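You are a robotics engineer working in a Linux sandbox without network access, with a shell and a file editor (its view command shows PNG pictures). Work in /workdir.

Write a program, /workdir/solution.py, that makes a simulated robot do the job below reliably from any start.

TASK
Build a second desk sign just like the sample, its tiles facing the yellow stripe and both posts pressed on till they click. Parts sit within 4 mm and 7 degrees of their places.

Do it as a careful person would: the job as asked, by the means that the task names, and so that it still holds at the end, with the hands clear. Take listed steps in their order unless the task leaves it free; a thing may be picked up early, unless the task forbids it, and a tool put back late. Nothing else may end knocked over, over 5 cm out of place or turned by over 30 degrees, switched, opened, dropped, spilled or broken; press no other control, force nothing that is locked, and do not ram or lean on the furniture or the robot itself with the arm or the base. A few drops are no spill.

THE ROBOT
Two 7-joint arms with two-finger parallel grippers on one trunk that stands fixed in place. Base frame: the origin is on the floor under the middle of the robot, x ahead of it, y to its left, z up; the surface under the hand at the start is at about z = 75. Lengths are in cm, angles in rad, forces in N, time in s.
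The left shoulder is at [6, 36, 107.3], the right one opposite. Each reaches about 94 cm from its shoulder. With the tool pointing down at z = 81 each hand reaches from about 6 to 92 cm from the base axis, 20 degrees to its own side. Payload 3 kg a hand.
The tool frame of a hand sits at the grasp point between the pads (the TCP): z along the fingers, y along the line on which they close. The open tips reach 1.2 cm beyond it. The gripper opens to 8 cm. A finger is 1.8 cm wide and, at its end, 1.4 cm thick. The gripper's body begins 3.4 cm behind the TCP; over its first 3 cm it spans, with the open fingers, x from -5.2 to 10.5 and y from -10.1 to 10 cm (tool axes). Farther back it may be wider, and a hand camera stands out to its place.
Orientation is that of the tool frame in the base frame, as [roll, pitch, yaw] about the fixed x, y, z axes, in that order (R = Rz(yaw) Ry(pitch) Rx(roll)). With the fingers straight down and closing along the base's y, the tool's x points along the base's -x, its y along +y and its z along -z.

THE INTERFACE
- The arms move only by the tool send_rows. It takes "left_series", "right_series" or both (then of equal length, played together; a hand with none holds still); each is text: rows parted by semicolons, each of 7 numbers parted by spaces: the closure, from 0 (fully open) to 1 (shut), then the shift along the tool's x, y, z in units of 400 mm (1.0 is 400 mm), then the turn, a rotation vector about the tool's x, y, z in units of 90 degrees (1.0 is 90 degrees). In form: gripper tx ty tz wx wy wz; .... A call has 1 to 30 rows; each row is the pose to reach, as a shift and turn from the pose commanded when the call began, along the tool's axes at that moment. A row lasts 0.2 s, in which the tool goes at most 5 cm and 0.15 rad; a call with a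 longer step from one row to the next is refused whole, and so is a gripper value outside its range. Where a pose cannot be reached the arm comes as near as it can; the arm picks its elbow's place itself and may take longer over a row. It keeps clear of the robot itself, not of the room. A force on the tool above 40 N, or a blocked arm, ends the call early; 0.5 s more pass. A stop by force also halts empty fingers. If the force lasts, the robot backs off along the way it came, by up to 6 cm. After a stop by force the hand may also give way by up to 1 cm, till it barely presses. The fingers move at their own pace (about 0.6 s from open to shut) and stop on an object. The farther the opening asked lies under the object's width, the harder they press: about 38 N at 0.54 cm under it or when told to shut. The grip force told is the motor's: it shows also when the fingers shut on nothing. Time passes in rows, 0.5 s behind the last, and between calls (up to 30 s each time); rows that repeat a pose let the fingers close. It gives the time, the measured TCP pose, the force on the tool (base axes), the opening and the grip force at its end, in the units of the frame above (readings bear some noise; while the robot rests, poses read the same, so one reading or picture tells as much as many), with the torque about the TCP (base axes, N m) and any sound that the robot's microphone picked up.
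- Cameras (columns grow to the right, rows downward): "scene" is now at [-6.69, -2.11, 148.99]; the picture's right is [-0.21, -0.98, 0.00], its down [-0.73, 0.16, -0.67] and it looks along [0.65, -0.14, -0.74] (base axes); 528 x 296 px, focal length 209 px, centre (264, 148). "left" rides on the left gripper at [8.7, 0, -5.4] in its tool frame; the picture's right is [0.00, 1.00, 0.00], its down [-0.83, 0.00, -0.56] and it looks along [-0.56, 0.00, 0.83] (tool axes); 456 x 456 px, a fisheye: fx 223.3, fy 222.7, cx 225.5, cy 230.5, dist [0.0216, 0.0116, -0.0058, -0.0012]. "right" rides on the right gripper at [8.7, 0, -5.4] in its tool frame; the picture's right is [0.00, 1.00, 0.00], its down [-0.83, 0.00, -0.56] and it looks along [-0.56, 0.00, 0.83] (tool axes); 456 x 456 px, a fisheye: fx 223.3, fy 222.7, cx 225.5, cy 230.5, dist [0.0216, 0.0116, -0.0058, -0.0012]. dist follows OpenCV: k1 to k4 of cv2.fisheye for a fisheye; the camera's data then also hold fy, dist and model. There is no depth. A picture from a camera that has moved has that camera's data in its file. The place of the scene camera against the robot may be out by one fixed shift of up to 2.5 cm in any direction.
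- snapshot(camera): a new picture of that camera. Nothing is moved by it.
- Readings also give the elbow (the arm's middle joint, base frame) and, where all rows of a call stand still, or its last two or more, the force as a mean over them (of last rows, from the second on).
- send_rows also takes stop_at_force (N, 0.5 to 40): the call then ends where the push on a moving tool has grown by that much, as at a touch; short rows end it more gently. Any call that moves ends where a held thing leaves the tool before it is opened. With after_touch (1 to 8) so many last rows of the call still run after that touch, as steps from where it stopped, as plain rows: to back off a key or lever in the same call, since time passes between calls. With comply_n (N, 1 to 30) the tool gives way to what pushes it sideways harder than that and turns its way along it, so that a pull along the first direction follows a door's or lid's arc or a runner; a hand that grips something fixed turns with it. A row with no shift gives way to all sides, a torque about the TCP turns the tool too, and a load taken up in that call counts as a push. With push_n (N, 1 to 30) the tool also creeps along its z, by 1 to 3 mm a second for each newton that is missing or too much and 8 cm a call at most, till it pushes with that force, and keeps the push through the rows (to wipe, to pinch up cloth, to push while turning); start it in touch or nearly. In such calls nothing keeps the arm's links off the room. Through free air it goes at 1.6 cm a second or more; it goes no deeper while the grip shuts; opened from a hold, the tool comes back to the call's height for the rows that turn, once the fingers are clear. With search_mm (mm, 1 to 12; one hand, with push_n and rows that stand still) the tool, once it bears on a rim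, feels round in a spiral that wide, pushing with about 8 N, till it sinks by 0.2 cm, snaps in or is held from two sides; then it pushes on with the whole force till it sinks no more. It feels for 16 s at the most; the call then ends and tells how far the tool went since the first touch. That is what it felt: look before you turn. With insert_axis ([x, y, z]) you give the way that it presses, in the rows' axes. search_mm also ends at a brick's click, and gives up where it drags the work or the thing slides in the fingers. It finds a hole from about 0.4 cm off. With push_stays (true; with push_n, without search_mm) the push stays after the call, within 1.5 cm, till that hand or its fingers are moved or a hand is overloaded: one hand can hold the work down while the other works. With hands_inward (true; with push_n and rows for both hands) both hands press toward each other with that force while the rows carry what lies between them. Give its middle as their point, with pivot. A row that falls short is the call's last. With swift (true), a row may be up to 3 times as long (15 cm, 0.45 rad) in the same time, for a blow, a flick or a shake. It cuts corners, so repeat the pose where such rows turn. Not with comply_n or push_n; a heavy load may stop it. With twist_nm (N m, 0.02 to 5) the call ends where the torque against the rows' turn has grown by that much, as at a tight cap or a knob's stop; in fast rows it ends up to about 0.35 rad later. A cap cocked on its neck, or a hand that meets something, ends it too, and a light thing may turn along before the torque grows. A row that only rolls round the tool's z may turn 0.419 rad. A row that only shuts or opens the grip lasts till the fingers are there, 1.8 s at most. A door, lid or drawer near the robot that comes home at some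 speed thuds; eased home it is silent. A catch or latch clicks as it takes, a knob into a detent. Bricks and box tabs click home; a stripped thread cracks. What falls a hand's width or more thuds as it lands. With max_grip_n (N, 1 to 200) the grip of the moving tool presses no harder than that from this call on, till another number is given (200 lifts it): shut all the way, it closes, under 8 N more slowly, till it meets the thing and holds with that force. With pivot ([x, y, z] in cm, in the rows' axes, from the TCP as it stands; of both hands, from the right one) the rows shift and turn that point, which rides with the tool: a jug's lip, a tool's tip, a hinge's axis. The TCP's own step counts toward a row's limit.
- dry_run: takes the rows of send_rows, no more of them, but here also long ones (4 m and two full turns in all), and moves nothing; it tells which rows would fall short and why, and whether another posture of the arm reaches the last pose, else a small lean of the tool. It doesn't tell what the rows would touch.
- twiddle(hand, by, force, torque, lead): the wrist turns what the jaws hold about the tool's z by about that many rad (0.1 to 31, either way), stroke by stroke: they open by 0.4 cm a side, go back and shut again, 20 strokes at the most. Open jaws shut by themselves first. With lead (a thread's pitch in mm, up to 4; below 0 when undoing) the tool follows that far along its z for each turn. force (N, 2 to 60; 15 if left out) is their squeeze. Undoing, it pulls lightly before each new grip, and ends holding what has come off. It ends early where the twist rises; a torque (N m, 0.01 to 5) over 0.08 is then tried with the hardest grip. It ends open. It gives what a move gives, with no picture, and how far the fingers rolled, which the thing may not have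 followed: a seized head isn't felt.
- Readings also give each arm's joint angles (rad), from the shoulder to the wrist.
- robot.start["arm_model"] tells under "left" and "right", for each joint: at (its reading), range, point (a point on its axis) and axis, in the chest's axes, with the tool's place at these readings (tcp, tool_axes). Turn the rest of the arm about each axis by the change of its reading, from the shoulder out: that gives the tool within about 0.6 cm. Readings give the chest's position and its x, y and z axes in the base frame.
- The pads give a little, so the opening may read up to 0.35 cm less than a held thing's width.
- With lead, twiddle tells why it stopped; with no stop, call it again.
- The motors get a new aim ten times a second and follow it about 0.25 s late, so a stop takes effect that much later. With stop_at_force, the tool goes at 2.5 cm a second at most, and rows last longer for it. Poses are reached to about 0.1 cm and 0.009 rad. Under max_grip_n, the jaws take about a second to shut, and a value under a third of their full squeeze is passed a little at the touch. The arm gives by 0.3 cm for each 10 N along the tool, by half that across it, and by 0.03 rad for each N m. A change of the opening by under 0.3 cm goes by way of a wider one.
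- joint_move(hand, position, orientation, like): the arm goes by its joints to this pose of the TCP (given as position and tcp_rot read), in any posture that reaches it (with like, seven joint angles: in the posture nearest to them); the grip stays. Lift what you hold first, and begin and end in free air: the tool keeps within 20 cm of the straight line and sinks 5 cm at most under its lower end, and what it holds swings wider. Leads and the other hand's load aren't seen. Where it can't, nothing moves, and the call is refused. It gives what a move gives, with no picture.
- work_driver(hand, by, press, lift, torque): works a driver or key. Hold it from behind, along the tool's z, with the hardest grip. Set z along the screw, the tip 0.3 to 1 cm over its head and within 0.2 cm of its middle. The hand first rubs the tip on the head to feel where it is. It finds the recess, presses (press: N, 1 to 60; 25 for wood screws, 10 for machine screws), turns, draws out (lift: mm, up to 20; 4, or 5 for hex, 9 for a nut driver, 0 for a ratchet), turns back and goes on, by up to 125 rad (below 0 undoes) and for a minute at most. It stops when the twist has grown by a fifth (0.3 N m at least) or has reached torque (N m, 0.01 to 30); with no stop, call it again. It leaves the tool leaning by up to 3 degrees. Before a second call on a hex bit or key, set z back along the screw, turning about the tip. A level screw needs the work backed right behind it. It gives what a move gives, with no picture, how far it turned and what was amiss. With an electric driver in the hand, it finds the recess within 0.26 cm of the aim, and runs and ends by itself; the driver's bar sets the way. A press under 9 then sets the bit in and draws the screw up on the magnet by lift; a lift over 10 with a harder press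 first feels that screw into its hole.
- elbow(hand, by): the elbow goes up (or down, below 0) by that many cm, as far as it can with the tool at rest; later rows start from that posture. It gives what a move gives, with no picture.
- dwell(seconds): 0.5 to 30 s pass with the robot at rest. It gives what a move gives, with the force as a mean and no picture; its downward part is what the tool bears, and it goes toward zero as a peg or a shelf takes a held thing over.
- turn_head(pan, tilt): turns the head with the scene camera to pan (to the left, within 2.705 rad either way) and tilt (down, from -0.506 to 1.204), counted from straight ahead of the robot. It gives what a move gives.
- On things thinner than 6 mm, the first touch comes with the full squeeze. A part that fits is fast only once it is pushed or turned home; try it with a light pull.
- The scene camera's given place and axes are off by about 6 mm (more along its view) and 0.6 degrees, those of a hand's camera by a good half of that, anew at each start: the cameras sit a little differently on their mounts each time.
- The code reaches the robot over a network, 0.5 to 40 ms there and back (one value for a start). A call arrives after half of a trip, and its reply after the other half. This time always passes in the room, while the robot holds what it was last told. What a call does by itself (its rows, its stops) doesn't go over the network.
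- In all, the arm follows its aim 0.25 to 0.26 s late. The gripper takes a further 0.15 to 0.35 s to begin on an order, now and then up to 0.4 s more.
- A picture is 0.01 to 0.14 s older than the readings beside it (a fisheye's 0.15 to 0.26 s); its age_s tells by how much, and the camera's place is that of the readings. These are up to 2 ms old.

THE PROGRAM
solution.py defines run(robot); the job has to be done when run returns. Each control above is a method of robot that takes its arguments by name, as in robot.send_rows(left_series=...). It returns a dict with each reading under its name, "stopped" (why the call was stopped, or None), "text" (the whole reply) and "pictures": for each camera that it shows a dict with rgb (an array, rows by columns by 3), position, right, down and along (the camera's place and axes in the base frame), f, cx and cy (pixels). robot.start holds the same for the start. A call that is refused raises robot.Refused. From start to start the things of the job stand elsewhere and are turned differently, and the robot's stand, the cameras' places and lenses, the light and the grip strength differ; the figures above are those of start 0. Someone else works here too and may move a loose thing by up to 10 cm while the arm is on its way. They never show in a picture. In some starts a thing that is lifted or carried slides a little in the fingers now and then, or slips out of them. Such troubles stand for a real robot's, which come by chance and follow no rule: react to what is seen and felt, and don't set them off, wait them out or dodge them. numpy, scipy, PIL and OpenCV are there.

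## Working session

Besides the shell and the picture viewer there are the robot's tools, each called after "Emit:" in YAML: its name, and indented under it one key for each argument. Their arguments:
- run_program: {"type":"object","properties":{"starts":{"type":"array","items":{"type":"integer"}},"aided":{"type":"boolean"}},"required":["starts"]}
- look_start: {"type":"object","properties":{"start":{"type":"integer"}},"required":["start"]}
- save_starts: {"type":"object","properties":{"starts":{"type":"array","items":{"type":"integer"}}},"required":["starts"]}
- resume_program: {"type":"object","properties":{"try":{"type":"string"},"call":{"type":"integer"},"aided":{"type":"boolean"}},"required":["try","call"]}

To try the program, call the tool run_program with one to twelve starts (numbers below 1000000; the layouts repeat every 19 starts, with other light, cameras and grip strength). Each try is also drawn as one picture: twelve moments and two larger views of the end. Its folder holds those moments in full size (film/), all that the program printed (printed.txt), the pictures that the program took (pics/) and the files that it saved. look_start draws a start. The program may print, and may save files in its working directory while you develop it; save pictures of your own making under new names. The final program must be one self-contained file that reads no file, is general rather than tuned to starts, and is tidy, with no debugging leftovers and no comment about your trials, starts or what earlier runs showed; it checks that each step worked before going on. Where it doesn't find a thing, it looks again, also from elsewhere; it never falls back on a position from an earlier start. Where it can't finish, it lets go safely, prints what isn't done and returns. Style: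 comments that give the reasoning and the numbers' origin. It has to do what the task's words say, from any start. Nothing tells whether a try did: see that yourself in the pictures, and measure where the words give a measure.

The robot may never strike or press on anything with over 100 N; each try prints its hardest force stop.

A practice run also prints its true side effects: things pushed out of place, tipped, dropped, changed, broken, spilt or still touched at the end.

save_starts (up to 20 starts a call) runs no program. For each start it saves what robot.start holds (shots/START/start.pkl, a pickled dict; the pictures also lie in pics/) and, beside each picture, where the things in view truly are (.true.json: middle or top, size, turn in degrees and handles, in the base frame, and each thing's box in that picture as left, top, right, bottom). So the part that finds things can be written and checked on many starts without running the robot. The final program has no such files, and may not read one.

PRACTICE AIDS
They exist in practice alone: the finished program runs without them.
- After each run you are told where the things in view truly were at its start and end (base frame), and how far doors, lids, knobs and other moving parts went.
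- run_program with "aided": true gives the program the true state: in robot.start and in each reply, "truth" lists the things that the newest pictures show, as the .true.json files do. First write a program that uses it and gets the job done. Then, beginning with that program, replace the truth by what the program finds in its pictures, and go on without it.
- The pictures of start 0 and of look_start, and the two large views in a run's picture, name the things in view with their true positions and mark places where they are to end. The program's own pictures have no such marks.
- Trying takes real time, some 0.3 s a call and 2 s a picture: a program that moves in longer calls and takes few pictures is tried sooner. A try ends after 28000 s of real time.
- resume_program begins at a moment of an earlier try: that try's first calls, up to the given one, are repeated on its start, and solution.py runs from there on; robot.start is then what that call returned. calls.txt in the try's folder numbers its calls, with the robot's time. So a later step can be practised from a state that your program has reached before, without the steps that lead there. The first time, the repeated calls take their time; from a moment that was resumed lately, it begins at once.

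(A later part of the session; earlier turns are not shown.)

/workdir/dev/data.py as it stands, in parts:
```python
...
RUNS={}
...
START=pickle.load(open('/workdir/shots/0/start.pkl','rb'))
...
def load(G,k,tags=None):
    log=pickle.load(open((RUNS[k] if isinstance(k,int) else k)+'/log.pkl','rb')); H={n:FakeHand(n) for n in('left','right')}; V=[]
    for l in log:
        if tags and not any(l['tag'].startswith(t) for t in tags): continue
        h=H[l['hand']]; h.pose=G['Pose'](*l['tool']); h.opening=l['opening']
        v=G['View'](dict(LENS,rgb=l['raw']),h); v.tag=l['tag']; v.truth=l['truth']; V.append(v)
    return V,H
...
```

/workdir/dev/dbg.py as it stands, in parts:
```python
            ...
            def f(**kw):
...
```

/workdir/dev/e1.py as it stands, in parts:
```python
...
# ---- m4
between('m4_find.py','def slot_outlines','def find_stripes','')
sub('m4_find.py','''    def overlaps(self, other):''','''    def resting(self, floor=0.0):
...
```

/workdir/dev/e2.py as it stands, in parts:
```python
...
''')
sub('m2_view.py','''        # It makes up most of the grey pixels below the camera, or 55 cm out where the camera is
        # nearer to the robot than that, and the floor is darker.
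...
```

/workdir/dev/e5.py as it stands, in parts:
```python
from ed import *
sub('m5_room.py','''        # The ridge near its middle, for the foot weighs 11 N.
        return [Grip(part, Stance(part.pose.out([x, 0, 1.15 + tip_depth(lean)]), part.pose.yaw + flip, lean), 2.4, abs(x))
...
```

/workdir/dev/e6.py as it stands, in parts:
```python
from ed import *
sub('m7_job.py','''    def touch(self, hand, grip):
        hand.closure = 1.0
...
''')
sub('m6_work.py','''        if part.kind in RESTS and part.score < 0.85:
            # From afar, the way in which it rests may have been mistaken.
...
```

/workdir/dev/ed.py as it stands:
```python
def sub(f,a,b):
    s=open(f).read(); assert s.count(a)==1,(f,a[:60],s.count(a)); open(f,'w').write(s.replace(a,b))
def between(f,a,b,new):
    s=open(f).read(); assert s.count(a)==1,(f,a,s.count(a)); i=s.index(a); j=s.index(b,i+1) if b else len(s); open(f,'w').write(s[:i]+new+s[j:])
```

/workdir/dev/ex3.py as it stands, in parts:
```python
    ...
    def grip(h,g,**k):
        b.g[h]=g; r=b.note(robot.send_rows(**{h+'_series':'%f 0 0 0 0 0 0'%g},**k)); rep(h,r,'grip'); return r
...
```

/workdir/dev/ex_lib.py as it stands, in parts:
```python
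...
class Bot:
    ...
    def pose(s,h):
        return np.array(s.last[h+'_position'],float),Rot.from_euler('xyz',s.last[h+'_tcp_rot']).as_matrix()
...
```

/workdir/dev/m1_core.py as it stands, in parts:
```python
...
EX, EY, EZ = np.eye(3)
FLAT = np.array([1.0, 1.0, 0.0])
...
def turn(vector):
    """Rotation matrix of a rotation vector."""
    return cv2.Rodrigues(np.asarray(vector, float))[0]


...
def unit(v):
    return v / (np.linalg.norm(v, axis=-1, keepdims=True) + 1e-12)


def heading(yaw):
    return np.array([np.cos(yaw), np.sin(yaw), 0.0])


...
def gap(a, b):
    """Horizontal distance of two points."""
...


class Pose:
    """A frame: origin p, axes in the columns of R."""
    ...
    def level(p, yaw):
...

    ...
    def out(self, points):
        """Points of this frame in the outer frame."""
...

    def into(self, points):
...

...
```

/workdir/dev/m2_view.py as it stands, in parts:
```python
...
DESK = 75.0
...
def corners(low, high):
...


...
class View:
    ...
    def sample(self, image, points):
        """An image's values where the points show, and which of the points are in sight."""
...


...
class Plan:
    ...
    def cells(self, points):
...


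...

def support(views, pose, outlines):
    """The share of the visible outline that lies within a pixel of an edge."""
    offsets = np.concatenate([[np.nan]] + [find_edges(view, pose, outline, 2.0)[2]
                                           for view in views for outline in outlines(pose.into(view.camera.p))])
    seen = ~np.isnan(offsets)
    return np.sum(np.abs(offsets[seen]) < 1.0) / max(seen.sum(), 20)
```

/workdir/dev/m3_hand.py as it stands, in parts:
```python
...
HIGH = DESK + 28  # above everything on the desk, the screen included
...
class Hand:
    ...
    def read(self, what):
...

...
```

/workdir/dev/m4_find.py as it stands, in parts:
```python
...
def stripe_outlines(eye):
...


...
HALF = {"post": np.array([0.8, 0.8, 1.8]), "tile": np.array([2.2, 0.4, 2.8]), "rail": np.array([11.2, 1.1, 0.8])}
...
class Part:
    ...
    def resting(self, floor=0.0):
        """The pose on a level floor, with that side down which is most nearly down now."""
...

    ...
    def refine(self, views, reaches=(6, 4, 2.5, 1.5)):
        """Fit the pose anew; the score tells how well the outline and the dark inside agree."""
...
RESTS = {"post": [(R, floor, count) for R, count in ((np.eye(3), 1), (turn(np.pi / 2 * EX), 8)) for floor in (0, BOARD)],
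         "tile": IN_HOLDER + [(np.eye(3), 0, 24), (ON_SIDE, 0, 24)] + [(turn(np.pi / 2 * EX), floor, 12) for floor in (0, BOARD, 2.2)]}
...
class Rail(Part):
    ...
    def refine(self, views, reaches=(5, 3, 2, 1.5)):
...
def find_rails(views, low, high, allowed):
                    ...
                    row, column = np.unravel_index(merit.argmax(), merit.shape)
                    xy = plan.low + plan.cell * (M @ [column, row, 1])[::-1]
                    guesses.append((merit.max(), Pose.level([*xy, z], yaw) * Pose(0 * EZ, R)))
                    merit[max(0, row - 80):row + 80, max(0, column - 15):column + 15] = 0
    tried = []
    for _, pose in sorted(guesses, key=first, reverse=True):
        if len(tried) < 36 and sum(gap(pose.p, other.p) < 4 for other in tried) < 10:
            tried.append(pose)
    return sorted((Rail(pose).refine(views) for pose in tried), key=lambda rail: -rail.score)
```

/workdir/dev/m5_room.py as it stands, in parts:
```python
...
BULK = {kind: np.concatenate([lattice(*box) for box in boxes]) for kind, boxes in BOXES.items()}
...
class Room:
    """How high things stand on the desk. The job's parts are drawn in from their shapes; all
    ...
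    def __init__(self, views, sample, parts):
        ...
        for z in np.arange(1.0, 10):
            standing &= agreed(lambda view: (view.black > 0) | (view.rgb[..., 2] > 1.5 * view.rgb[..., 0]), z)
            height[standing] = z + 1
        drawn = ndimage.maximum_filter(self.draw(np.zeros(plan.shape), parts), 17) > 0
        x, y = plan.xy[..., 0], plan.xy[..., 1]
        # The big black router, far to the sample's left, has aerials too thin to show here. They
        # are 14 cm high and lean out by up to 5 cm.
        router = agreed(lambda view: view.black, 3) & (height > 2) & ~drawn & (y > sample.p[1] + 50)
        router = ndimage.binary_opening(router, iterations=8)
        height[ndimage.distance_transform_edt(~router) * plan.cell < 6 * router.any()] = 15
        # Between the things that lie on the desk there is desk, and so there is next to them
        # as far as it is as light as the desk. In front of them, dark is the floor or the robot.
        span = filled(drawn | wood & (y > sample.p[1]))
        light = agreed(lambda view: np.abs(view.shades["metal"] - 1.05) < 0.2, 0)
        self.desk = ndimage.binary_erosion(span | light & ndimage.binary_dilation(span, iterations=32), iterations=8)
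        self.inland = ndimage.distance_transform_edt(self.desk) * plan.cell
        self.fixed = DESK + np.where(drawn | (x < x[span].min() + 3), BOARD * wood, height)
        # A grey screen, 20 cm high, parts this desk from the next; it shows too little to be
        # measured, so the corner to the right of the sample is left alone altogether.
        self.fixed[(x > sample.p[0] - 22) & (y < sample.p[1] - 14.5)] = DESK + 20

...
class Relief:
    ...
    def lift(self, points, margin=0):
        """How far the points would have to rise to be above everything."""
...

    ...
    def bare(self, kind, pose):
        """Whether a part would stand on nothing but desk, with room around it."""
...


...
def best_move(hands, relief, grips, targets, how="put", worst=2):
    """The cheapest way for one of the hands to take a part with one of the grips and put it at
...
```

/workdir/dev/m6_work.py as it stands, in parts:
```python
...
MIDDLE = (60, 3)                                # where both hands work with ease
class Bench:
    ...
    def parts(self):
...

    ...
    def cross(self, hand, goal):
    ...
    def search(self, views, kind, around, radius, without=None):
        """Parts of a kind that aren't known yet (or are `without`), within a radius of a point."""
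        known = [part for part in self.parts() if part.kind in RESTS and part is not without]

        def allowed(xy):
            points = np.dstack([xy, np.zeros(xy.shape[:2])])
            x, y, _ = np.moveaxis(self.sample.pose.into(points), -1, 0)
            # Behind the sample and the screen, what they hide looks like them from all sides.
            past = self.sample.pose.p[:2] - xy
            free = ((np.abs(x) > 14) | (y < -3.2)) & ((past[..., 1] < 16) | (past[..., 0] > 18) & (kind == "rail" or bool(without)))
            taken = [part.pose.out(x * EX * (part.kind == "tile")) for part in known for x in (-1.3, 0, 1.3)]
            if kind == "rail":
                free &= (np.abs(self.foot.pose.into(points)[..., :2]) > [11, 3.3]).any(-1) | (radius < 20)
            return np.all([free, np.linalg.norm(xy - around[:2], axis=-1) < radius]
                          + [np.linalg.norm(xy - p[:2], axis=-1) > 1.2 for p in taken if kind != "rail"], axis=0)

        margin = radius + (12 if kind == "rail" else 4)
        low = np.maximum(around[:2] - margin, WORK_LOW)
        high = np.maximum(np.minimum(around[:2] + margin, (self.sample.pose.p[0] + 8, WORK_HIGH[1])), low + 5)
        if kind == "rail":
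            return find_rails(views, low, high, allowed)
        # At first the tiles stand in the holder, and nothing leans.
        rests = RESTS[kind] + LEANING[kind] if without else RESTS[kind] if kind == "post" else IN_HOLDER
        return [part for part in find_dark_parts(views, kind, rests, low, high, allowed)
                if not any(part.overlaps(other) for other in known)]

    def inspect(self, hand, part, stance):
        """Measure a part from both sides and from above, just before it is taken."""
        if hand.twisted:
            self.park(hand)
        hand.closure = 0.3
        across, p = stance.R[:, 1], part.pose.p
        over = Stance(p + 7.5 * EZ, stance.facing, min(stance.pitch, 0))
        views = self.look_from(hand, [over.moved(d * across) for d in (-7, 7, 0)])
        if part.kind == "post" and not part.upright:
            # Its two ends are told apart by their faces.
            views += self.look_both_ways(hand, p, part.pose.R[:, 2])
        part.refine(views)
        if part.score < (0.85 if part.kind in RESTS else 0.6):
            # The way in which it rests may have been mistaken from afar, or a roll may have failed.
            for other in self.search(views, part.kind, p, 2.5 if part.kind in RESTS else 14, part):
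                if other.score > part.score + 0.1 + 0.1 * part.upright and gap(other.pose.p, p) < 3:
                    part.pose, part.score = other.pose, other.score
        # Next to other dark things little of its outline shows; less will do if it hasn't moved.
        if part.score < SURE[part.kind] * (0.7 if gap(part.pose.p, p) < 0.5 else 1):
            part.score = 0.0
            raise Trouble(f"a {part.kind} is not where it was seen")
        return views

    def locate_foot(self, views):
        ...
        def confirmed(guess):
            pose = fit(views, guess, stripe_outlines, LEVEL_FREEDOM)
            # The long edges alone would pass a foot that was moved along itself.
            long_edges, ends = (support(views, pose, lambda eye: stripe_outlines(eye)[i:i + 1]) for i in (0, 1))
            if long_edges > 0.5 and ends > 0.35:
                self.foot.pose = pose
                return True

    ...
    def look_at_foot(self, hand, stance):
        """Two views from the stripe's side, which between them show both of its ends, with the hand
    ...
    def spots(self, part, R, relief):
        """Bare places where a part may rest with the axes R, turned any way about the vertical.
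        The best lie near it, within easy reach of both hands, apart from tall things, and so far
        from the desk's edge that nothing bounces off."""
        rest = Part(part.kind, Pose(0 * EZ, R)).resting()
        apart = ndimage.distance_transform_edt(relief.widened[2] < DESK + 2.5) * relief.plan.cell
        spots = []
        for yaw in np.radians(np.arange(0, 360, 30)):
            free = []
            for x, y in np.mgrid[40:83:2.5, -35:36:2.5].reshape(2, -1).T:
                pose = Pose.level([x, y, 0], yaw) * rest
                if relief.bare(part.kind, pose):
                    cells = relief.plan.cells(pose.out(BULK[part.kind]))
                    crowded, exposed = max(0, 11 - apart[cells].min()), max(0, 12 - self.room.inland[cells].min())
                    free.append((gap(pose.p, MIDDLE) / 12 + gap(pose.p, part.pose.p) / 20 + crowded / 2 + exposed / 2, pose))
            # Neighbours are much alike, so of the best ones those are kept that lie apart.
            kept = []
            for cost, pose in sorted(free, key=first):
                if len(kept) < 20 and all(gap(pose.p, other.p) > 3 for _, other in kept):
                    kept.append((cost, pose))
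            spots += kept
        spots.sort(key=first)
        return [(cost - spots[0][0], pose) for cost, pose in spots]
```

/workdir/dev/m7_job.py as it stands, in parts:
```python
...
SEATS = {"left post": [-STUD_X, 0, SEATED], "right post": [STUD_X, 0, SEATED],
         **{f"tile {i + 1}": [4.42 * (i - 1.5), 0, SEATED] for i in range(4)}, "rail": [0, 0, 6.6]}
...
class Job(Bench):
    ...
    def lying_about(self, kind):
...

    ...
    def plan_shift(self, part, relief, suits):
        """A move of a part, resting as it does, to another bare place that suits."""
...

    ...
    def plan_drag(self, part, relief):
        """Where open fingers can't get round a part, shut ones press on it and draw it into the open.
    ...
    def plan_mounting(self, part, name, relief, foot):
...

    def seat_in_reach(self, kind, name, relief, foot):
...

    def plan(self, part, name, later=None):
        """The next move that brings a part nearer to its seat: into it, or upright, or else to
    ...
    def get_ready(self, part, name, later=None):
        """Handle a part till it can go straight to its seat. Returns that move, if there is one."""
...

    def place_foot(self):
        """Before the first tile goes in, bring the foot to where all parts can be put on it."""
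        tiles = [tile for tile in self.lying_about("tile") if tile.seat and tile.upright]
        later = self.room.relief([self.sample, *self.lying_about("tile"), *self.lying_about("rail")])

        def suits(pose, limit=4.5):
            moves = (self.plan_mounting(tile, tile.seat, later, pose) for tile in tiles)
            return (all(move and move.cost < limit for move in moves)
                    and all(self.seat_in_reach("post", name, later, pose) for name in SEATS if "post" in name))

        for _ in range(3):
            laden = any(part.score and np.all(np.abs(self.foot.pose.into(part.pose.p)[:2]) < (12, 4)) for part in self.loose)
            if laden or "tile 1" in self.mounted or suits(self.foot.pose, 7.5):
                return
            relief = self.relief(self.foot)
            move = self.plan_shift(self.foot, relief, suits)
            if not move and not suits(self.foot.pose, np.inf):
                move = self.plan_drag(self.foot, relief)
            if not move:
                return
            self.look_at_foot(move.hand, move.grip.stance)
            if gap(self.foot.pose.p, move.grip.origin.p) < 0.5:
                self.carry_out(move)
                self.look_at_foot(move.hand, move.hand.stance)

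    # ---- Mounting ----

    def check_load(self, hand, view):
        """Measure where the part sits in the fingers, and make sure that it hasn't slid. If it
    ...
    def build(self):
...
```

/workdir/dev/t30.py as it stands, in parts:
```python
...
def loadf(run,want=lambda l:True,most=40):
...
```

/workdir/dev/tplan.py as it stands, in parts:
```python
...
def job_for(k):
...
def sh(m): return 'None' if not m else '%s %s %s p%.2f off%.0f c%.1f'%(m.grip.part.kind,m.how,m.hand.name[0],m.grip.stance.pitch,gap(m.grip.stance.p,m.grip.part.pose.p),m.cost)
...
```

View /tmp/a.png

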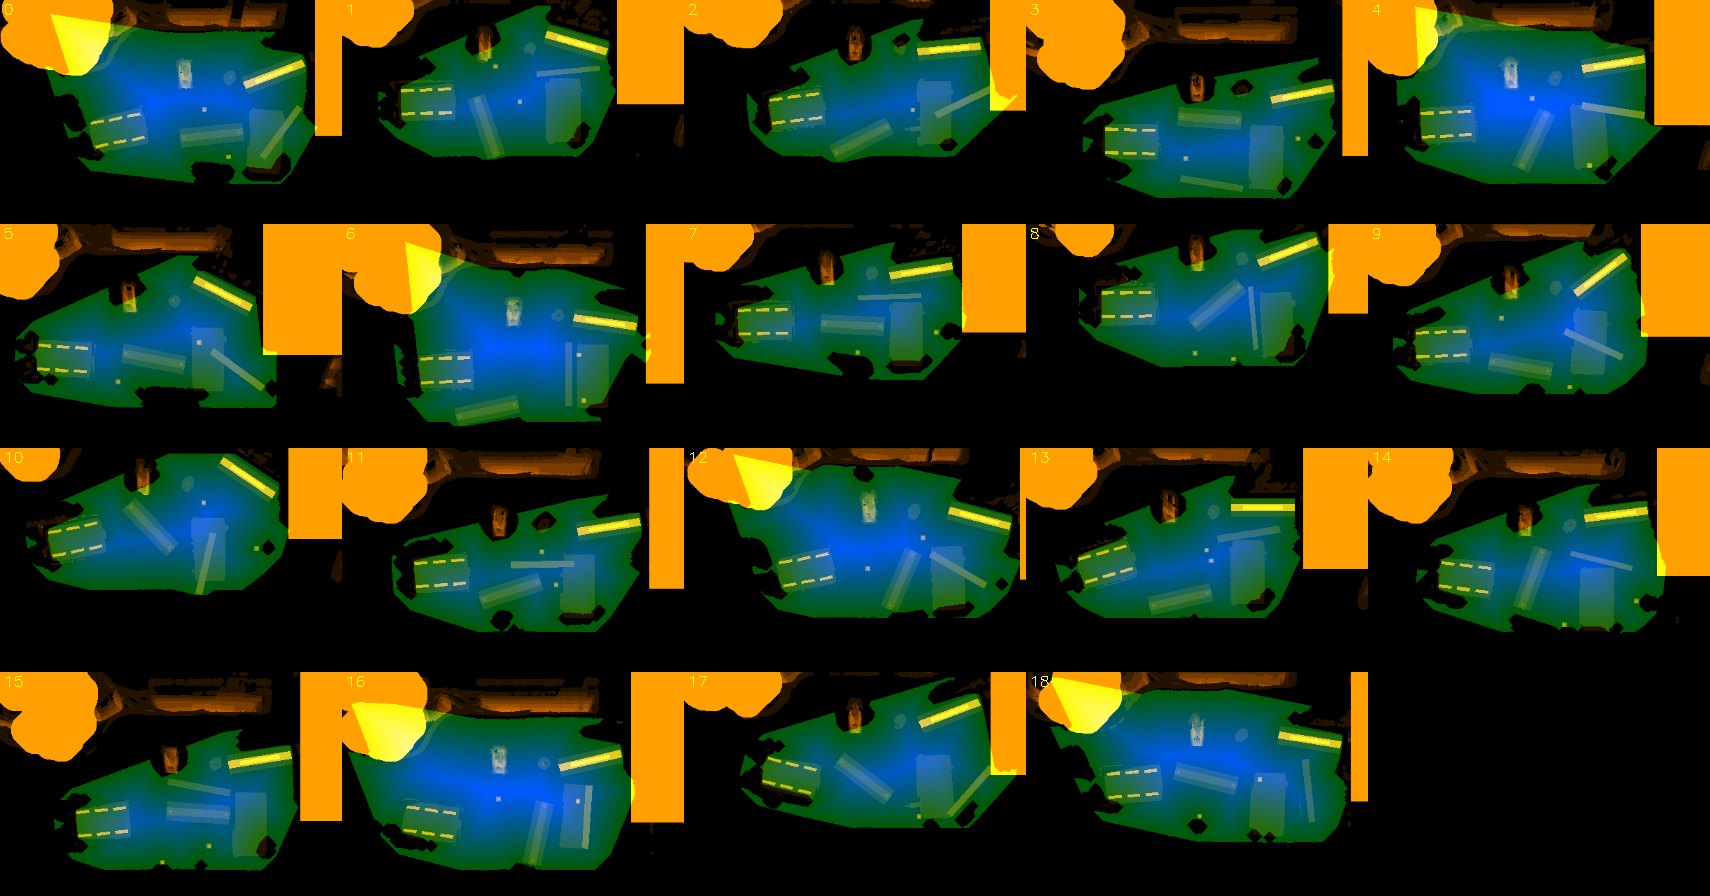

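```bash
cd /workdir/dev; mkdir -p bak8; cp m*.py bak8/; cat > e7.py <<'EOF'
from ed import *
sub('m2_view.py','''def support(views, pose, outlines):
    """The share of the visible outline that lies within a pixel of an edge."""''','''def support(views, pose, outlines, least=20):
    """The share of the visible outline that lies within a pixel of an edge. Where fewer than
    `least` of its points are in sight, the rest count as misses."""''')
sub('m2_view.py','max(seen.sum(), 20)','max(seen.sum(), least)')
sub('m6_work.py','''            # The long edges alone would pass a foot that was moved along itself.
            long_edges, ends = (support(views, pose, lambda eye: stripe_outlines(eye)[i:i + 1]) for i in (0, 1))
''','''            # The long edges alone would pass a foot that was moved along itself. An end has five points.
            long_edges = support(views, pose, lambda eye: stripe_outlines(eye)[:1])
            ends = support(views, pose, lambda eye: stripe_outlines(eye)[1:], 10)
''')
sub('m5_room.py','''        router = ndimage.binary_opening(router, iterations=8)
        height[ndimage.distance_transform_edt(~router) * plan.cell < 6 * router.any()] = 15
''','''        router = ndimage.binary_opening(router, iterations=8)
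        self.router = ndimage.distance_transform_edt(~router) * plan.cell < 6 * router.any()
        height[self.router] = 15
''')
sub('m5_room.py','''        self.inland = ndimage.distance_transform_edt(self.desk) * plan.cell
''','''        self.inland = ndimage.distance_transform_edt(self.desk) * plan.cell
        self.front = x[np.argmax(light[:, np.abs(y[0]) < 35].mean(1) > 0.4), 0]  # the desk's near edge
''')
between('m6_work.py','        def allowed(xy):','        low = np.maximum','''        # All of a rail has to lie in the region, not just its middle.
        length = HALF["rail"][0] * (kind == "rail")

        def allowed(xy):
            points = np.dstack([xy, np.zeros(xy.shape[:2])])
            free = (np.linalg.norm(xy - around[:2], axis=-1) < radius + length) & ~self.room.router[self.room.plan.cells(xy)]
            # Behind the sample and the screen, what they hide looks like them from all sides.
            x, y, _ = np.moveaxis(self.sample.pose.into(points), -1, 0)
            free &= (np.abs(x) > 14) | (y < -3.2)
            nearer, right = np.moveaxis(self.sample.pose.p[:2] - xy, -1, 0)
            free &= (right < 16 + length / 2) | (nearer > 18) & (kind == "rail" or bool(without))
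            if kind == "rail":
                # The bare foot looks much like a rail; but one that fell may lie on it.
                return free & ((np.abs(self.foot.pose.into(points)[..., :2]) > [11, 3.3]).any(-1) | (radius < 20))
            for part, x in itertools.product(known, (-1.3, 0, 1.3)):
                free &= np.linalg.norm(xy - part.pose.out(x * EX * (part.kind == "tile"))[:2], axis=-1) > 1.2
            return free

        margin = radius + length + 4
''')
sub('m4_find.py','''    return sorted((Rail(pose).refine(views) for pose in tried), key=lambda rail: -rail.score)
''','''    rails = sorted((Rail(pose).refine(views) for pose in tried), key=lambda rail: -rail.score)
    # Long edges tell little about where the ends are, so the best guesses are also slid along.
    rails += [Rail(rail.pose * Pose(x * EX)).refine(views) for rail in rails[:4] if rails[0].score < 0.7
              for x in (-4.5, -3, -1.5, 1.5, 3, 4.5)]
    return sorted(rails, key=lambda rail: -rail.score)
''')
sub('m6_work.py','2.5 if part.kind in RESTS else 14, part)','2.5 if part.kind in RESTS else 3, part)')
between('m7_job.py','    def place_foot(self):','            self.look_at_foot(move.hand, move.grip.stance)','''    def place_foot(self):
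        """Before the first tile goes in, bring the foot to where all parts can be put on it, and
        away from the desk's edge: a part that slips out over the foot may tumble some 13 cm."""
        tiles = [tile for tile in self.lying_about("tile") if tile.seat and tile.upright]
        later = self.room.relief([self.sample, *self.lying_about("tile"), *self.lying_about("rail")])

        def suits(pose, limit=4.5):
            moves = (self.plan_mounting(tile, tile.seat, later, pose) for tile in tiles)
            return (all(move and move.cost < limit for move in moves)
                    and all(self.seat_in_reach("post", name, later, pose) for name in SEATS if "post" in name))

        def inland(pose):
            return pose.out(corners((-8, -4.5, 0), (8, 0, 0)))[:, 0].min() - self.room.front

        for _ in range(3):
            now = self.foot.pose
            laden = any(part.score and np.all(np.abs(now.into(part.pose.p)[:2]) < (12, 4)) for part in self.loose)
            if laden or "tile 1" in self.mounted or inland(now) > 10 and suits(now, 7.5):
                return
            relief = self.relief(self.foot)
            move = self.plan_shift(self.foot, relief, lambda pose: inland(pose) > 13 and suits(pose))
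            if not move and not suits(now, 7.5):
                move = self.plan_shift(self.foot, relief, suits)
            if not move and not suits(now, np.inf):
                move = self.plan_drag(self.foot, relief)
            if not move:
                return
''')
EOF
python e7.py; grep -n "margin" m6_work.py; cat > t54.py <<'EOF'
__name__='x'
exec(open('tplan.py').read())
for k in map(int,sys.argv[1:]):
    j=job_for(k); t=time.time(); o=[]; f0=j.foot.pose
    tape=pickle.load(open(RUNS[k]+'/log.pkl','rb'))[-1]['truth'].get('clear tape roll',[{'centre':[0]}])[0]['centre'][0]
    j.examine=j.inspect=j.look_at_foot=lambda *a:None
    def pick(m): o.append(sh(m)+' ->%s y%.0f'%(m.target.p[:2].round(0),np.degrees(m.target.yaw))); m.grip.part.pose=m.target
    j.pick=j.drag=pick; j.put_down=lambda *a:None
    def roll(m):
        o.append(sh(m)); r=m.grip.part; way=unit(m.target.p-r.pose.p); r.pose=Pose(r.pose.p*FLAT+.9*way+75.8*EZ,turn(np.pi/2*np.cross(EZ,way))@r.pose.R)
    j.roll=roll
    def mount(p,n):
        m=j.get_ready(p,n)
        if not m or m.cost>4.5: o.append(n+': '+sh(m))
        j.loose.remove(p); j.mounted[n]=Part(p.kind,Pose(SEATS[n]))
    j.mount=mount; j.review=lambda *a:None; j.build()
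    inl=lambda pose: pose.out(corners((-8, -4.5, 0), (8, 0, 0)))[:, 0].min() - j.room.front
    print(k,'front %.1f tape-front %.1f inland %.0f->%.0f'%(j.room.front,tape-j.room.front,inl(f0),inl(j.foot.pose)),f0.p[:2].round(0),round(np.degrees(f0.yaw)),' | '.join(o),'%.0fs'%(time.time()-t),flush=True)
EOF
(python t54.py 0 1 2 3 4 5 6 7 8 9 > /tmp/o1 2>&1 &  python t54.py 10 11 12 13 14 15 16 17 18 > /tmp/o2 2>&1; wait); cat /tmp/o1 /tmp/o2
```

```text
130:        margin = radius + length + 4
131:        low = np.maximum(around[:2] - margin, WORK_LOW)
132:        high = np.maximum(np.minimum(around[:2] + margin, (self.sample.pose.p[0] + 8, WORK_HIGH[1])), low + 5)
0 front 40.2 tape-front 39.8 inland 14->14 [ 60. -16.] -84  1s
1 front 50.2 tape-front 39.8 inland 3->13 [63.  8.] -161 foot put r p0.00 off0 c0.6 ->[65.  5.] y79 | rail put r p0.33 off3 c13.5 ->[55.  0.] y-85 | rail roll l p0.00 off2 c1.0 | rail put l p0.00 off1 c3.0 ->[55. 18.] y-85 11s
2 front 50.2 tape-front 39.8 inland 0->13 [58. -4.] -63 foot put r p0.00 off0 c1.4 ->[70. -8.] y147 | post put r p0.87 off2 c3.3 ->[ 65. -15.] y64 5s
3 front 35.2 tape-front 39.8 inland 25->25 [66. -6.] -94  1s
4 front 40.2 tape-front 39.8 inland 10->10 [58.  1.] 155  0s
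5 front 40.2 tape-front 39.8 inland 13->13 [60.  5.] -101  0s
6 front 35.2 tape-front 39.8 inland 4->21 [41.  8.] 102 foot put r p0.00 off0 c0.0 ->[58. -5.] y102 | rail: rail mount r p0.00 off0 c7.9 2s
7 front 50.2 tape-front 39.8 inland 21->21 [72. -0.] 87 rail put r p0.00 off3 c11.8 ->[60. 20.] y-88 | rail roll l p0.00 off3 c2.5 2s
8 front 55.2 tape-front 39.8 inland 15->11 [79. -8.] -50 foot put r p0.00 off0 c3.1 ->[72. -5.] y-80 | rail roll r p0.00 off3 c2.5 | rail: rail mount r p0.33 off2 c9.7 5s
9 front 45.2 tape-front 39.8 inland 6->15 [57.  5.] -100 foot put l p0.00 off0 c1.3 ->[68.  5.] y-70 3s
10 front 55.2 tape-front 39.8 inland 15->15 [80.  6.] -136 post put r p-0.60 off0 c3.0 ->[70. 12.] y0 | tile 1: tile mount l p0.33 off0 c5.0 9s
11 front 40.2 tape-front 39.8 inland 14->14 [57. -0.] 108  1s
12 front 45.2 tape-front 39.8 inland 6->24 [ 61. -18.] -23 foot put r p0.00 off0 c0.5 ->[72. -8.] y67 4s
13 front 45.2 tape-front 39.8 inland 7->15 [54.  5.] 103 foot put r p0.00 off0 c0.4 ->[62.  5.] y73 | rail put r p0.60 off7 c18.8 ->[55. 18.] y-81 7s
14 front 40.2 tape-front 39.8 inland 14->14 [61.  1.] 160 rail put r p0.00 off1 c2.7 ->[ 70. -22.] y76 | rail roll r p0.00 off2 c1.0 1s
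15 front 35.2 tape-front 39.8 inland 22->22 [ 58. -11.] 86 rail put r p0.00 off0 c2.0 ->[50.  0.] y49 | rail: rail mount l p0.17 off3 c5.5 5s
16 front 35.2 tape-front 39.8 inland 6->17 [ 50. -10.] -12 foot put l p0.00 off0 c0.6 ->[55. -5.] y108 2s
17 front 50.2 tape-front 39.8 inland 11->11 [70. -4.] -127 post put r p0.87 off1 c3.4 ->[62.  2.] y-25 1s
18 front 45.2 tape-front 39.8 inland 23->23 [70. -4.] 76  1s
```

```bash
cd /workdir/dev; cat > e8.py <<'EOF'
from ed import *
sub('m6_work.py','''        apart = ndimage.distance_transform_edt(relief.widened[2] < DESK + 2.5) * relief.plan.cell
''','''        # The foot will be tall itself, so it keeps apart from all that is higher than the board.
        apart = ndimage.distance_transform_edt(relief.widened[2] < DESK + (1.4 if part is self.foot else 2.5)) * relief.plan.cell
''')
sub('m6_work.py','''                    cells = relief.plan.cells(pose.out(BULK[part.kind]))
                    crowded, exposed = max(0, 11 - apart[cells].min()), max(0, 12 - self.room.inland[cells].min())
''','''                    points = pose.out(BULK[part.kind])
                    crowded = max(0, 11 - apart[relief.plan.cells(points)].min())
                    exposed = max(0, self.room.front + 15 - points[:, 0].min())
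''')
sub('m5_room.py','''        self.inland = ndimage.distance_transform_edt(self.desk) * plan.cell
''','')
EOF
python e8.py; grep -n inland m*.py; (python t54.py 1 2 6 7 8 9 10 > /tmp/o1 2>&1 &  python t54.py 12 13 14 15 16 17 > /tmp/o2 2>&1; wait); cat /tmp/o1 /tmp/o2; cat t32.py
```

```text
m7_job.py:335:        def inland(pose):
m7_job.py:341:            if laden or "tile 1" in self.mounted or inland(now) > 10 and suits(now, 7.5):
m7_job.py:344:            move = self.plan_shift(self.foot, relief, lambda pose: inland(pose) > 13 and suits(pose))
1 front 50.2 tape-front 39.8 inland 3->19 [63.  8.] -161 foot put l p0.00 off0 c0.5 ->[78. 10.] y-131 | rail put r p0.33 off3 c10.0 ->[60.  2.] y-85 | rail roll l p0.00 off2 c1.0 | rail: rail mount l p-0.33 off3 c5.8 3s
2 front 50.2 tape-front 39.8 inland 0->15 [58. -4.] -63 foot put r p0.00 off0 c1.0 ->[70. -5.] y-93 | post put r p0.87 off2 c5.2 ->[62. -5.] y-26 5s
6 front 35.2 tape-front 39.8 inland 4->21 [41.  8.] 102 foot put r p0.00 off0 c0.0 ->[58. -2.] y102 | rail: rail mount r p0.00 off0 c7.9 2s
7 front 50.2 tape-front 39.8 inland 21->21 [72. -0.] 87 rail put r p0.00 off3 c11.1 ->[62. 20.] y-88 | rail roll l p0.00 off3 c2.5 2s
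8 front 55.2 tape-front 39.8 inland 15->11 [79. -8.] -50 foot put r p0.00 off0 c2.2 ->[72. -2.] y-80 | rail roll r p0.00 off2 c1.0 | rail: rail mount r p0.17 off2 c9.3 5s
9 front 45.2 tape-front 39.8 inland 6->14 [57.  5.] -100 foot put l p0.00 off0 c0.1 ->[65.  8.] y-100 3s
10 front 55.2 tape-front 39.8 inland 15->15 [80.  6.] -136 post put r p-0.60 off0 c3.1 ->[72. 12.] y0 | tile 1: tile mount l p0.33 off0 c5.0 9s
12 front 45.2 tape-front 39.8 inland 6->24 [ 61. -18.] -23 foot put r p0.00 off0 c0.5 ->[72. -8.] y67 3s
13 front 45.2 tape-front 39.8 inland 7->19 [54.  5.] 103 foot put l p0.00 off0 c0.3 ->[70. 10.] y43 | rail put r p0.60 off7 c19.4 ->[58.  0.] y99 8s
14 front 40.2 tape-front 39.8 inland 14->14 [61.  1.] 160 rail put r p0.00 off1 c2.9 ->[ 70. -22.] y76 | rail roll r p0.00 off2 c1.0 1s
15 front 35.2 tape-front 39.8 inland 22->22 [ 58. -11.] 86 rail put r p0.00 off0 c0.7 ->[68.  8.] y79 6s
16 front 35.2 tape-front 39.8 inland 6->16 [ 50. -10.] -12 foot put l p0.00 off0 c0.6 ->[60. -5.] y-42 2s
17 front 50.2 tape-front 39.8 inland 11->11 [70. -4.] -127 post put r p0.87 off1 c3.2 ->[62.  2.] y-25 1s
exec(open('tplan.py').read().split("if __name__")[0])
for k in map(int,sys.argv[1:]):
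    V=loadc(k,['survey','cal']); foot,sample,rail,posts,tiles=true_parts(k,V); j=Job(RB); j.foot,j.sample=foot,sample; o=[]; t=time.time()
    for kind,true,most in(('post',posts,2),('tile',tiles,None),('rail',[rail],1)):
        f=j.search(V,kind,foot.pose.p,100); ok=[p for p in f if p.score>SURE[kind]][:most]; j.loose+=ok
        e=[min(np.linalg.norm(p.pose.p-q.pose.p) for q in true) for p in f]
        o.append('%s %d/%d min%.2f err%.2f false%.2f'%(kind,sum(x<1 for x in e[:len(ok)]),len(ok),min(p.score for p in ok),max(e[:len(ok)]),max([p.score for p,x in zip(f,e) if x>1.5]+[0])))
    print(k,' | '.join(o),'%.0fs'%(time.time()-t),flush=True)
```

```bash
cd /workdir/dev; grep -h "pick Move" ../runs/023_start139/out.txt | tail -1; grep -h "pick Move" ../runs/023_start141/out.txt | cut -c1-150;  grep -h "pick Move" ../runs/023_start146/out.txt | cut -c1-150 | head -3; grep -h "pick Move" ../runs/023_start143/out.txt | cut -c1-150 | tail -7
```

```text
 674.3    pick Move(mount right S[ 54.24 -21.12  76.5 ] y-180 p0.00 w2.2 o3.1 -> S[41.21  8.02 82.3 ] y-258 p0.00 c7.9)
 135.4    pick Move(put right S[78.94 -8.33 77.35] y130 p0.00 w2.4 o4.2 -> S[72.5  -2.5  77.35] y70 p0.00 c5.1)
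 174.7  pick Move(put right S[ 74.37 -21.29  77.6 ] y5 p0.00 w1.6 o3.4 -> S[ 77.5 -10.   77.6] y65 p-0.00 c3.3)
 237.9    pick Move(mount left S[61.71 -0.51 77.8 ] y0 p0.00 w1.6 o3.4 -> S[76.13  6.77 79.8 ] y-17 p0.00 c0.1)
 292.9    pick Move(mount left S[ 59.59 -14.19  77.8 ] y315 p-0.17 w1.6 o3.4 -> S[ 65.11 -18.36  79.8 ] y-41 p-0.17 c0.9)
 404.6    pick Move(put right S[61.86 -5.2  76.58] y155 p0.87 w1.6 o3.4 -> S[62.17 -8.21 78.3 ] y65 p-0.70 c2.5)
 448.2    pick Move(mount right S[62.49 -7.5  77.8 ] y0 p0.00 w1.6 o3.4 -> S[ 65.16 -18.4   79.8 ] y-34 p-0.00 c0.2)
 512.4    pick Move(mount left S[74.98 17.32 80.4 ] y-89 p0.00 w0.8 o2.6 -> S[70.88 -2.91 80.2 ] y-110 p0.00 c0.1)
 573.5    pick Move(mount left S[83.36 23.94 80.4 ] y-88 p-0.17 w0.8 o2.6 -> S[69.36 -7.04 80.2 ] y-110 p-0.17 c1.2)
 642.4    pick Move(mount left S[74.81 30.43 80.4 ] y-90 p-0.17 w0.8 o2.6 -> S[ 67.85 -11.21  80.2 ] y-110 p-0.17 c0.9)
 712.6    pick Move(mount left S[83.25 30.57 80.4 ] y-89 p-0.17 w0.8 o2.6 -> S[ 66.28 -15.34  80.2 ] y-110 p-0.17 c3.3)
 994.0    pick Move(put right S[81.72 -0.18 76.73] y62 p-0.33 w2.2 o4.0 -> S[78.84 -9.04 76.73] y-238 p-0.33 c22.4)
1030.3    pick Move(mount right S[ 82.56 -14.88  76.63] y-239 p0.17 w2.2 o4.0 -> S[68.6  -9.13 82.43] y69 p0.17 c3.4)
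1129.4    pick Move(mount right S[ 82.86 -13.67  76.63] y-244 p0.17 w2.2 o4.0 -> S[68.95 -8.22 82.43] y70 p0.17 c5.1)
 137.2  pick Move(put right S[ 76.15 -12.67  77.23] y-261 p0.33 w2.2 o3.1 -> S[69.4   4.56 77.23] y-51 p0.33 c17.4)
 180.9    pick Move(mount right S[67.62 -6.28 77.8 ] y0 p0.00 w1.6 o3.4 -> S[56.12 -4.88 79.8 ] y-17 p0.00 c0.1)
 234.4    pick Move(mount right S[71.42 -4.57 77.8 ] y0 p0.00 w1.6 o3.4 -> S[51.59 14.41 79.8 ] y-27 p0.00 c0.1)
 406.0    pick Move(put left S[81.98 10.83 77.48] y-137 p0.17 w2.4 o4.2 -> S[75.   12.5  77.48] y-137 p0.17 c3.7)
 445.5    pick Move(mount left S[72.43 25.62 80.4 ] y-79 p0.00 w0.8 o2.6 -> S[79.92 17.08 80.2 ] y-138 p0.00 c0.4)
 506.0    pick Move(mount left S[79.35 33.73 80.4 ] y-79 p0.00 w0.8 o2.6 -> S[76.64 14.09 80.2 ] y-138 p0.00 c1.8)
 583.9    pick Move(mount left S[69.76 38.74 80.4 ] y100 p0.33 w0.8 o2.6 -> S[73.4  11.13 80.2 ] y42 p0.33 c1.3)
 658.1    pick Move(mount left S[78.1  40.17 80.4 ] y-79 p0.00 w0.8 o2.6 -> S[70.14  8.25 80.2 ] y-137 p0.00 c1.8)
 730.4    pick Move(mount left S[ 66.69 -13.63  77.83] y-14 p-0.17 w2.2 o4.0 -> S[75.02 12.58 82.43] y42 p-0.17 c2.5)
 807.7    pick Move(mount left S[ 62.54 -12.68  77.7 ] y-194 p0.00 w2.2 o4.0 -> S[72.08  9.94 82.3 ] y-138 p-0.00 c5.0)
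```

```bash
cd /workdir/dev; python - <<'EOF'
from ed import *
sub('m6_work.py','''        # The foot will be tall itself, so it keeps apart from all that is higher than the board.
        apart = ndimage.distance_transform_edt(relief.widened[2] < DESK + (1.4 if part is self.foot else 2.5)) * relief.plan.cell
''','''        apart = ndimage.distance_transform_edt(relief.widened[2] < DESK + 2.5) * relief.plan.cell
''')
sub('m6_work.py','self.room.front + 15 - points','self.room.front + 13 - points')
sub('t32.py',"j.foot,j.sample=foot,sample;","j.foot,j.sample=foot,sample; j.room=Room(V,sample.pose,[foot,sample]);")
EOF
cat > t55.py <<'EOF'
exec(open('t30.py').read())
class RB: start=START
V=loadf('023_start134',lambda l:153<l['t']<225)
j=Job(RB); j.sample=Part('sample',Pose.level([92.56,-23.98,75],np.radians(-106.3))); j.foot=Part('foot',Pose.level([62.57,8.35,75],np.radians(-160.9)))
j.room=Room(V,j.sample.pose,j.parts()); r=Rail(Pose([82.5,-20.93,76.1]))
for rad in (16,100):
    t=time.time(); f=j.search(V,'rail',r.pose.p,rad,r); print(rad,[(p.pose.p.round(1),p.pose.R[2].round(1),round(p.score,2)) for p in f[:3]],time.time()-t)
rail=f[0]; j.loose=[rail]; j.room=Room(V,j.sample.pose,j.parts())
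def sh(m): return 'None' if not m else '%s %s %s p%.2f off%.0f c%.1f -> %s'%(m.grip.part.kind,m.how,m.hand.name[0],m.grip.stance.pitch,gap(m.grip.stance.p,m.grip.part.pose.p),m.cost,m.target.p)
for i in range(4):
    m=j.plan(rail,'rail'); print(sh(m))
    if not m or m.how in('roll','mount'): break
    rail.pose=m.target
EOF
(python t54.py 1 2 6 7 8 9 12 13 16 > /tmp/o1 2>&1;  python t55.py >> /tmp/o1 2>&1; python t32.py 0 1 2 3 4 5 >> /tmp/o1 2>&1) & python t32.py 6 7 8 9 10 11 12 13 14 15 16 17 18 > /tmp/o2 2>&1; wait; cat /tmp/o1 /tmp/o2
```

```text
1 front 50.2 tape-front 39.8 inland 3->14 [63.  8.] -161 foot put l p0.00 off0 c0.4 ->[72.  8.] y-131 | rail put r p0.33 off3 c11.6 ->[58.  0.] y-85 | rail roll l p0.00 off2 c1.0 | rail: rail mount l p0.33 off4 c7.4 3s
2 front 50.2 tape-front 39.8 inland 0->15 [58. -4.] -63 foot put r p0.00 off0 c0.6 ->[72. -5.] y-63 | post put r p0.87 off2 c2.4 ->[62. -8.] y-26 6s
6 front 35.2 tape-front 39.8 inland 4->17 [41.  8.] 102 foot put r p0.00 off0 c0.2 ->[55. -5.] y72 | rail: rail mount r p0.00 off2 c8.7 3s
7 front 50.2 tape-front 39.8 inland 21->21 [72. -0.] 87 rail put r p0.00 off3 c10.1 ->[62. 20.] y-88 | rail roll l p0.00 off3 c2.5 2s
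8 front 55.2 tape-front 39.8 inland 15->11 [79. -8.] -50 foot put r p0.00 off0 c2.8 ->[72. -5.] y-80 | rail roll r p0.00 off3 c2.5 | rail: rail mount r p0.33 off2 c9.7 6s
9 front 45.2 tape-front 39.8 inland 6->16 [57.  5.] -100 foot put l p0.00 off0 c0.9 ->[70.  2.] y-40 4s
12 front 45.2 tape-front 39.8 inland 6->24 [ 61. -18.] -23 foot put r p0.00 off0 c0.8 ->[72. -8.] y67 4s
13 front 45.2 tape-front 39.8 inland 7->15 [54.  5.] 103 foot put r p0.00 off0 c0.2 ->[62.  5.] y73 | rail put r p0.60 off7 c18.5 ->[80.  2.] y159 | rail: rail mount l p0.33 off3 c5.1 10s
16 front 35.2 tape-front 39.8 inland 6->13 [ 50. -10.] -12 foot put l p0.00 off0 c0.5 ->[58. -8.] y-42 3s
16 [(array([ 82.6, -30.6,  76.1]), array([-0.,  1.,  0.]), np.float64(0.61)), (array([ 82.6, -30.6,  76.1]), array([-0.,  1.,  0.]), np.float64(0.61)), (array([ 82.6, -30.6,  76.1]), array([-0.,  1.,  0.]), np.float64(0.6))] 7.034116506576538
100 [(array([ 82.6, -30.6,  76.1]), array([-0.,  1.,  0.]), np.float64(0.62)), (array([ 82.6, -30.6,  76.1]), array([-0.,  1.,  0.]), np.float64(0.61)), (array([ 82.6, -30.6,  76.1]), array([-0.,  1.,  0.]), np.float64(0.6))] 11.431187629699707
None
0 post 2/2 min0.91 err0.01 false0.50 | tile 6/6 min0.82 err0.09 false0.00 | rail 1/1 min0.94 err0.00 false0.34 15s
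1 post 2/2 min0.84 err0.14 false0.52 | tile 6/6 min0.51 err0.20 false0.00 | rail 1/1 min0.61 err0.00 false0.38 19s
2 post 2/2 min0.74 err0.07 false0.55 | tile 6/6 min0.58 err0.20 false0.00 | rail 1/1 min0.81 err0.00 false0.21 15s
3 post 2/2 min0.93 err0.06 false0.44 | tile 6/6 min0.65 err0.12 false0.00 | rail 1/1 min0.91 err0.00 false0.46 13s
4 post 2/2 min0.96 err0.18 false0.54 | tile 6/6 min0.49 err0.21 false0.00 | rail 1/1 min0.85 err0.00 false0.49 14s
5 post 2/2 min0.93 err0.05 false0.49 | tile 6/6 min0.57 err0.21 false0.00 | rail 1/1 min0.86 err0.02 false0.33 13s
6 post 2/2 min0.94 err0.06 false0.44 | tile 6/6 min0.66 err0.13 false0.00 | rail 1/1 min0.86 err0.01 false0.28 13s
7 post 2/2 min0.91 err0.06 false0.52 | tile 6/7 min0.47 err26.20 false0.47 | rail 1/1 min0.83 err0.00 false0.36 15s
8 post 2/2 min0.94 err0.07 false0.51 | tile 6/6 min0.74 err0.16 false0.32 | rail 1/1 min0.81 err0.00 false0.31 16s
9 post 2/2 min0.96 err0.06 false0.58 | tile 6/6 min0.67 err0.14 false0.00 | rail 1/1 min0.88 err0.01 false0.28 15s
10 post 2/2 min0.91 err0.15 false0.55 | tile 6/6 min0.57 err0.15 false0.00 | rail 1/1 min0.92 err0.00 false0.29 16s
11 post 2/2 min0.85 err0.05 false0.49 | tile 6/6 min0.77 err0.08 false0.00 | rail 1/1 min0.90 err0.01 false0.33 14s
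12 post 2/2 min0.92 err0.07 false0.63 | tile 6/6 min0.76 err0.10 false0.00 | rail 1/1 min0.86 err0.00 false0.31 15s
13 post 2/2 min0.90 err0.06 false0.55 | tile 6/6 min0.64 err0.14 false0.00 | rail 1/1 min0.78 err0.00 false0.34 15s
14 post 2/2 min0.88 err0.05 false0.57 | tile 6/6 min0.51 err0.12 false0.31 | rail 1/1 min0.74 err0.02 false0.31 14s
15 post 2/2 min0.84 err0.07 false0.50 | tile 6/6 min0.66 err0.13 false0.34 | rail 1/1 min0.87 err0.00 false0.27 13s
16 post 2/2 min0.91 err0.03 false0.59 | tile 6/6 min0.66 err0.08 false0.00 | rail 1/1 min0.92 err0.00 false0.25 12s
17 post 2/2 min0.71 err0.06 false0.46 | tile 6/7 min0.41 err30.02 false0.41 | rail 1/1 min0.84 err0.01 false0.44 14s
18 post 2/2 min0.81 err0.12 false0.47 | tile 6/6 min0.48 err0.24 false0.00 | rail 1/1 min0.82 err0.00 false0.39 12s
```

```bash
cd /workdir/dev; python - <<'EOF'
from ed import *
between('m7_job.py','        targets = [Pose(p + d * heading(yaw), part.pose.R)','    def press_on','''
        def passes(pose):
            # Where the part lies now there is nothing else, whatever the map says.
            points = pose.out(BULK[part.kind])
            fresh = points[(np.abs(part.pose.into(points)) > np.abs(BULK[part.kind]).max(0) + 0.4).any(1)]
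            return ground.lift(np.r_[fresh, [HIGH * EZ]], 2) < 0.3 and self.room.desk[ground.plan.cells(pose.p)]

        ways = [d * heading(yaw) for d in (3, 5, 8) for yaw in np.radians(np.arange(0, 360, 30))]
        targets = [Pose(p + way, part.pose.R) for way in ways
                   if all(passes(Pose(p + share * way, part.pose.R)) for share in (0.33, 0.67, 1))]
        targets = [(gap(pose.p, MIDDLE) / 2 + 2 * (not ground.bare(part.kind, pose)), pose) for pose in targets]
        return best_move(self.hands, relief, grips, sorted(targets, key=first), "drag")

''')
EOF
sed -n '/def plan_drag/,/def press_on/p' m7_job.py; python t55.py
```

```text
    def plan_drag(self, part, relief):
        """Where open fingers can't get round a part, shut ones press on it and draw it into the open.
        A foot whose middle is out of reach is drawn by one end, with what is mounted on it."""
        p, top, ground = part.pose.p, part.pose.out(BODY[part.kind])[:, 2].max(), relief
        if part is self.foot:
            grips = grips_on_ridge(part, (0, -4, 4, -7.5, 7.5), LEANS + (-0.6, 0.6, 0.85))
            ground = self.room.relief([self.sample, *[other for other in self.loose if other.score]])
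        else:
            grips = [Grip(part, Stance(part.pose.out(x * EX), yaw, lean).at_height(top + tip_depth(lean)), 0, abs(x) / 2, 0)
                     for x in ((0, -4, 4, -8, 8) if part.kind == "rail" else (0,))
                     for yaw in np.radians(np.arange(0, 360, 30)) for lean in (0, -0.33, 0.33, -0.6, 0.6)]

        def passes(pose):
            # Where the part lies now there is nothing else, whatever the map says.
            points = pose.out(BULK[part.kind])
            fresh = points[(np.abs(part.pose.into(points)) > np.abs(BULK[part.kind]).max(0) + 0.4).any(1)]
            return ground.lift(np.r_[fresh, [HIGH * EZ]], 2) < 0.3 and self.room.desk[ground.plan.cells(pose.p)]

        ways = [d * heading(yaw) for d in (3, 5, 8) for yaw in np.radians(np.arange(0, 360, 30))]
        targets = [Pose(p + way, part.pose.R) for way in ways
                   if all(passes(Pose(p + share * way, part.pose.R)) for share in (0.33, 0.67, 1))]
        targets = [(gap(pose.p, MIDDLE) / 2 + 2 * (not ground.bare(part.kind, pose)), pose) for pose in targets]
        return best_move(self.hands, relief, grips, sorted(targets, key=first), "drag")

    def press_on(self, hand, grip):
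16 [(array([ 82.6, -30.6,  76.1]), array([-0.,  1.,  0.]), np.float64(0.61)), (array([ 82.6, -30.6,  76.1]), array([-0.,  1.,  0.]), np.float64(0.61)), (array([ 82.6, -30.6,  76.1]), array([-0.,  1.,  0.]), np.float64(0.6))] 6.503751516342163
100 [(array([ 82.6, -30.6,  76.1]), array([-0.,  1.,  0.]), np.float64(0.62)), (array([ 82.6, -30.6,  76.1]), array([-0.,  1.,  0.]), np.float64(0.61)), (array([ 82.6, -30.6,  76.1]), array([-0.,  1.,  0.]), np.float64(0.6))] 9.729647397994995
rail drag r p0.00 off4 c23.2 -> [ 82.58 -22.57  76.1 ]
rail put r p0.17 off5 c11.2 -> [ 75.  -10.   76.1]
rail roll r p0.00 off2 c1.0 -> [ 75.22 -11.99  76.1 ]
```

```bash
cd /workdir/dev; cat > t56.py <<'EOF'
__name__='x'
exec(open('tplan.py').read())
which=sys.argv[1]; N=int(sys.argv[2])
for k in map(int,sys.argv[3:]):
  j0=job_for(k); rng=np.random.default_rng(k+100); done=0
  tape=pickle.load(open(RUNS[k]+'/log.pkl','rb'))[-1]['truth']['clear tape roll'][0]['centre']
  for trial in range(200):
    if done>=N: break
    j=copy.copy(j0); j.loose=[copy.copy(p) for p in j0.loose]; j.foot=copy.copy(j0.foot); j.mounted={}
    part=j.foot if which=='foot' else j.lying_about(which)[trial%len(j.lying_about(which))]
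    d=rng.uniform(5,10)*heading(rng.uniform(0,6.3)); pose=Pose(part.pose.p+d,turn(rng.uniform(-.08,.08)*EZ)@part.pose.R)
    if which!='foot': pose=Part(part.kind,pose).resting()
    pts=pose.out(BULK[part.kind]); rel=j.relief(part); h=rel.widened[2][rel.plan.cells(pts)]
    screen=(pts[:,1]<tape[1]-39)&(pts[:,0]>tape[0]-15)
    if ((h>DESK+.05)&(h!=DESK+20)).any() or screen.any() or pts[:,0].min()<j.room.front: continue
    part.pose=pose; done+=1; o=[]; t=time.time(); bad=[]
    j.examine=j.inspect=j.look_at_foot=lambda *a:None
    def pick(m): o.append(sh(m)); m.grip.part.pose=m.target
    j.pick=j.drag=pick; j.put_down=lambda *a:None
    def roll(m):
        o.append(sh(m)); r=m.grip.part; way=unit(m.target.p-r.pose.p); r.pose=Pose(r.pose.p*FLAT+.9*way+75.8*EZ,turn(np.pi/2*np.cross(EZ,way))@r.pose.R)
    j.roll=roll
    def mount(p,n):
        m=j.get_ready(p,n)
        if not m: o.append(n+': NONE'); bad.append(n)
        j.loose.remove(p); j.mounted[n]=Part(p.kind,Pose(SEATS[n]))
    j.mount=mount; j.review=lambda *a:None; j.build()
    print('BAD' if bad else 'ok',k,trial,which,pose.p[:2].round(1),round(np.degrees(pose.yaw)),' | '.join(o) if bad or len(o)>4 else len(o),'%.0fs'%(time.time()-t),flush=True)
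EOF
(timeout 560 python t56.py rail 4 $(seq 0 18) > /tmp/o1 2>&1 & timeout 560 python t56.py foot 4 $(seq 0 18) > /tmp/o2 2>&1; wait); for f in /tmp/o1 /tmp/o2; do wc -l $f; grep -v '^ok.* [0-9] [0-9]*s$' $f | cut -c1-330; done
```

```text
69 /tmp/o1
76 /tmp/o2
```

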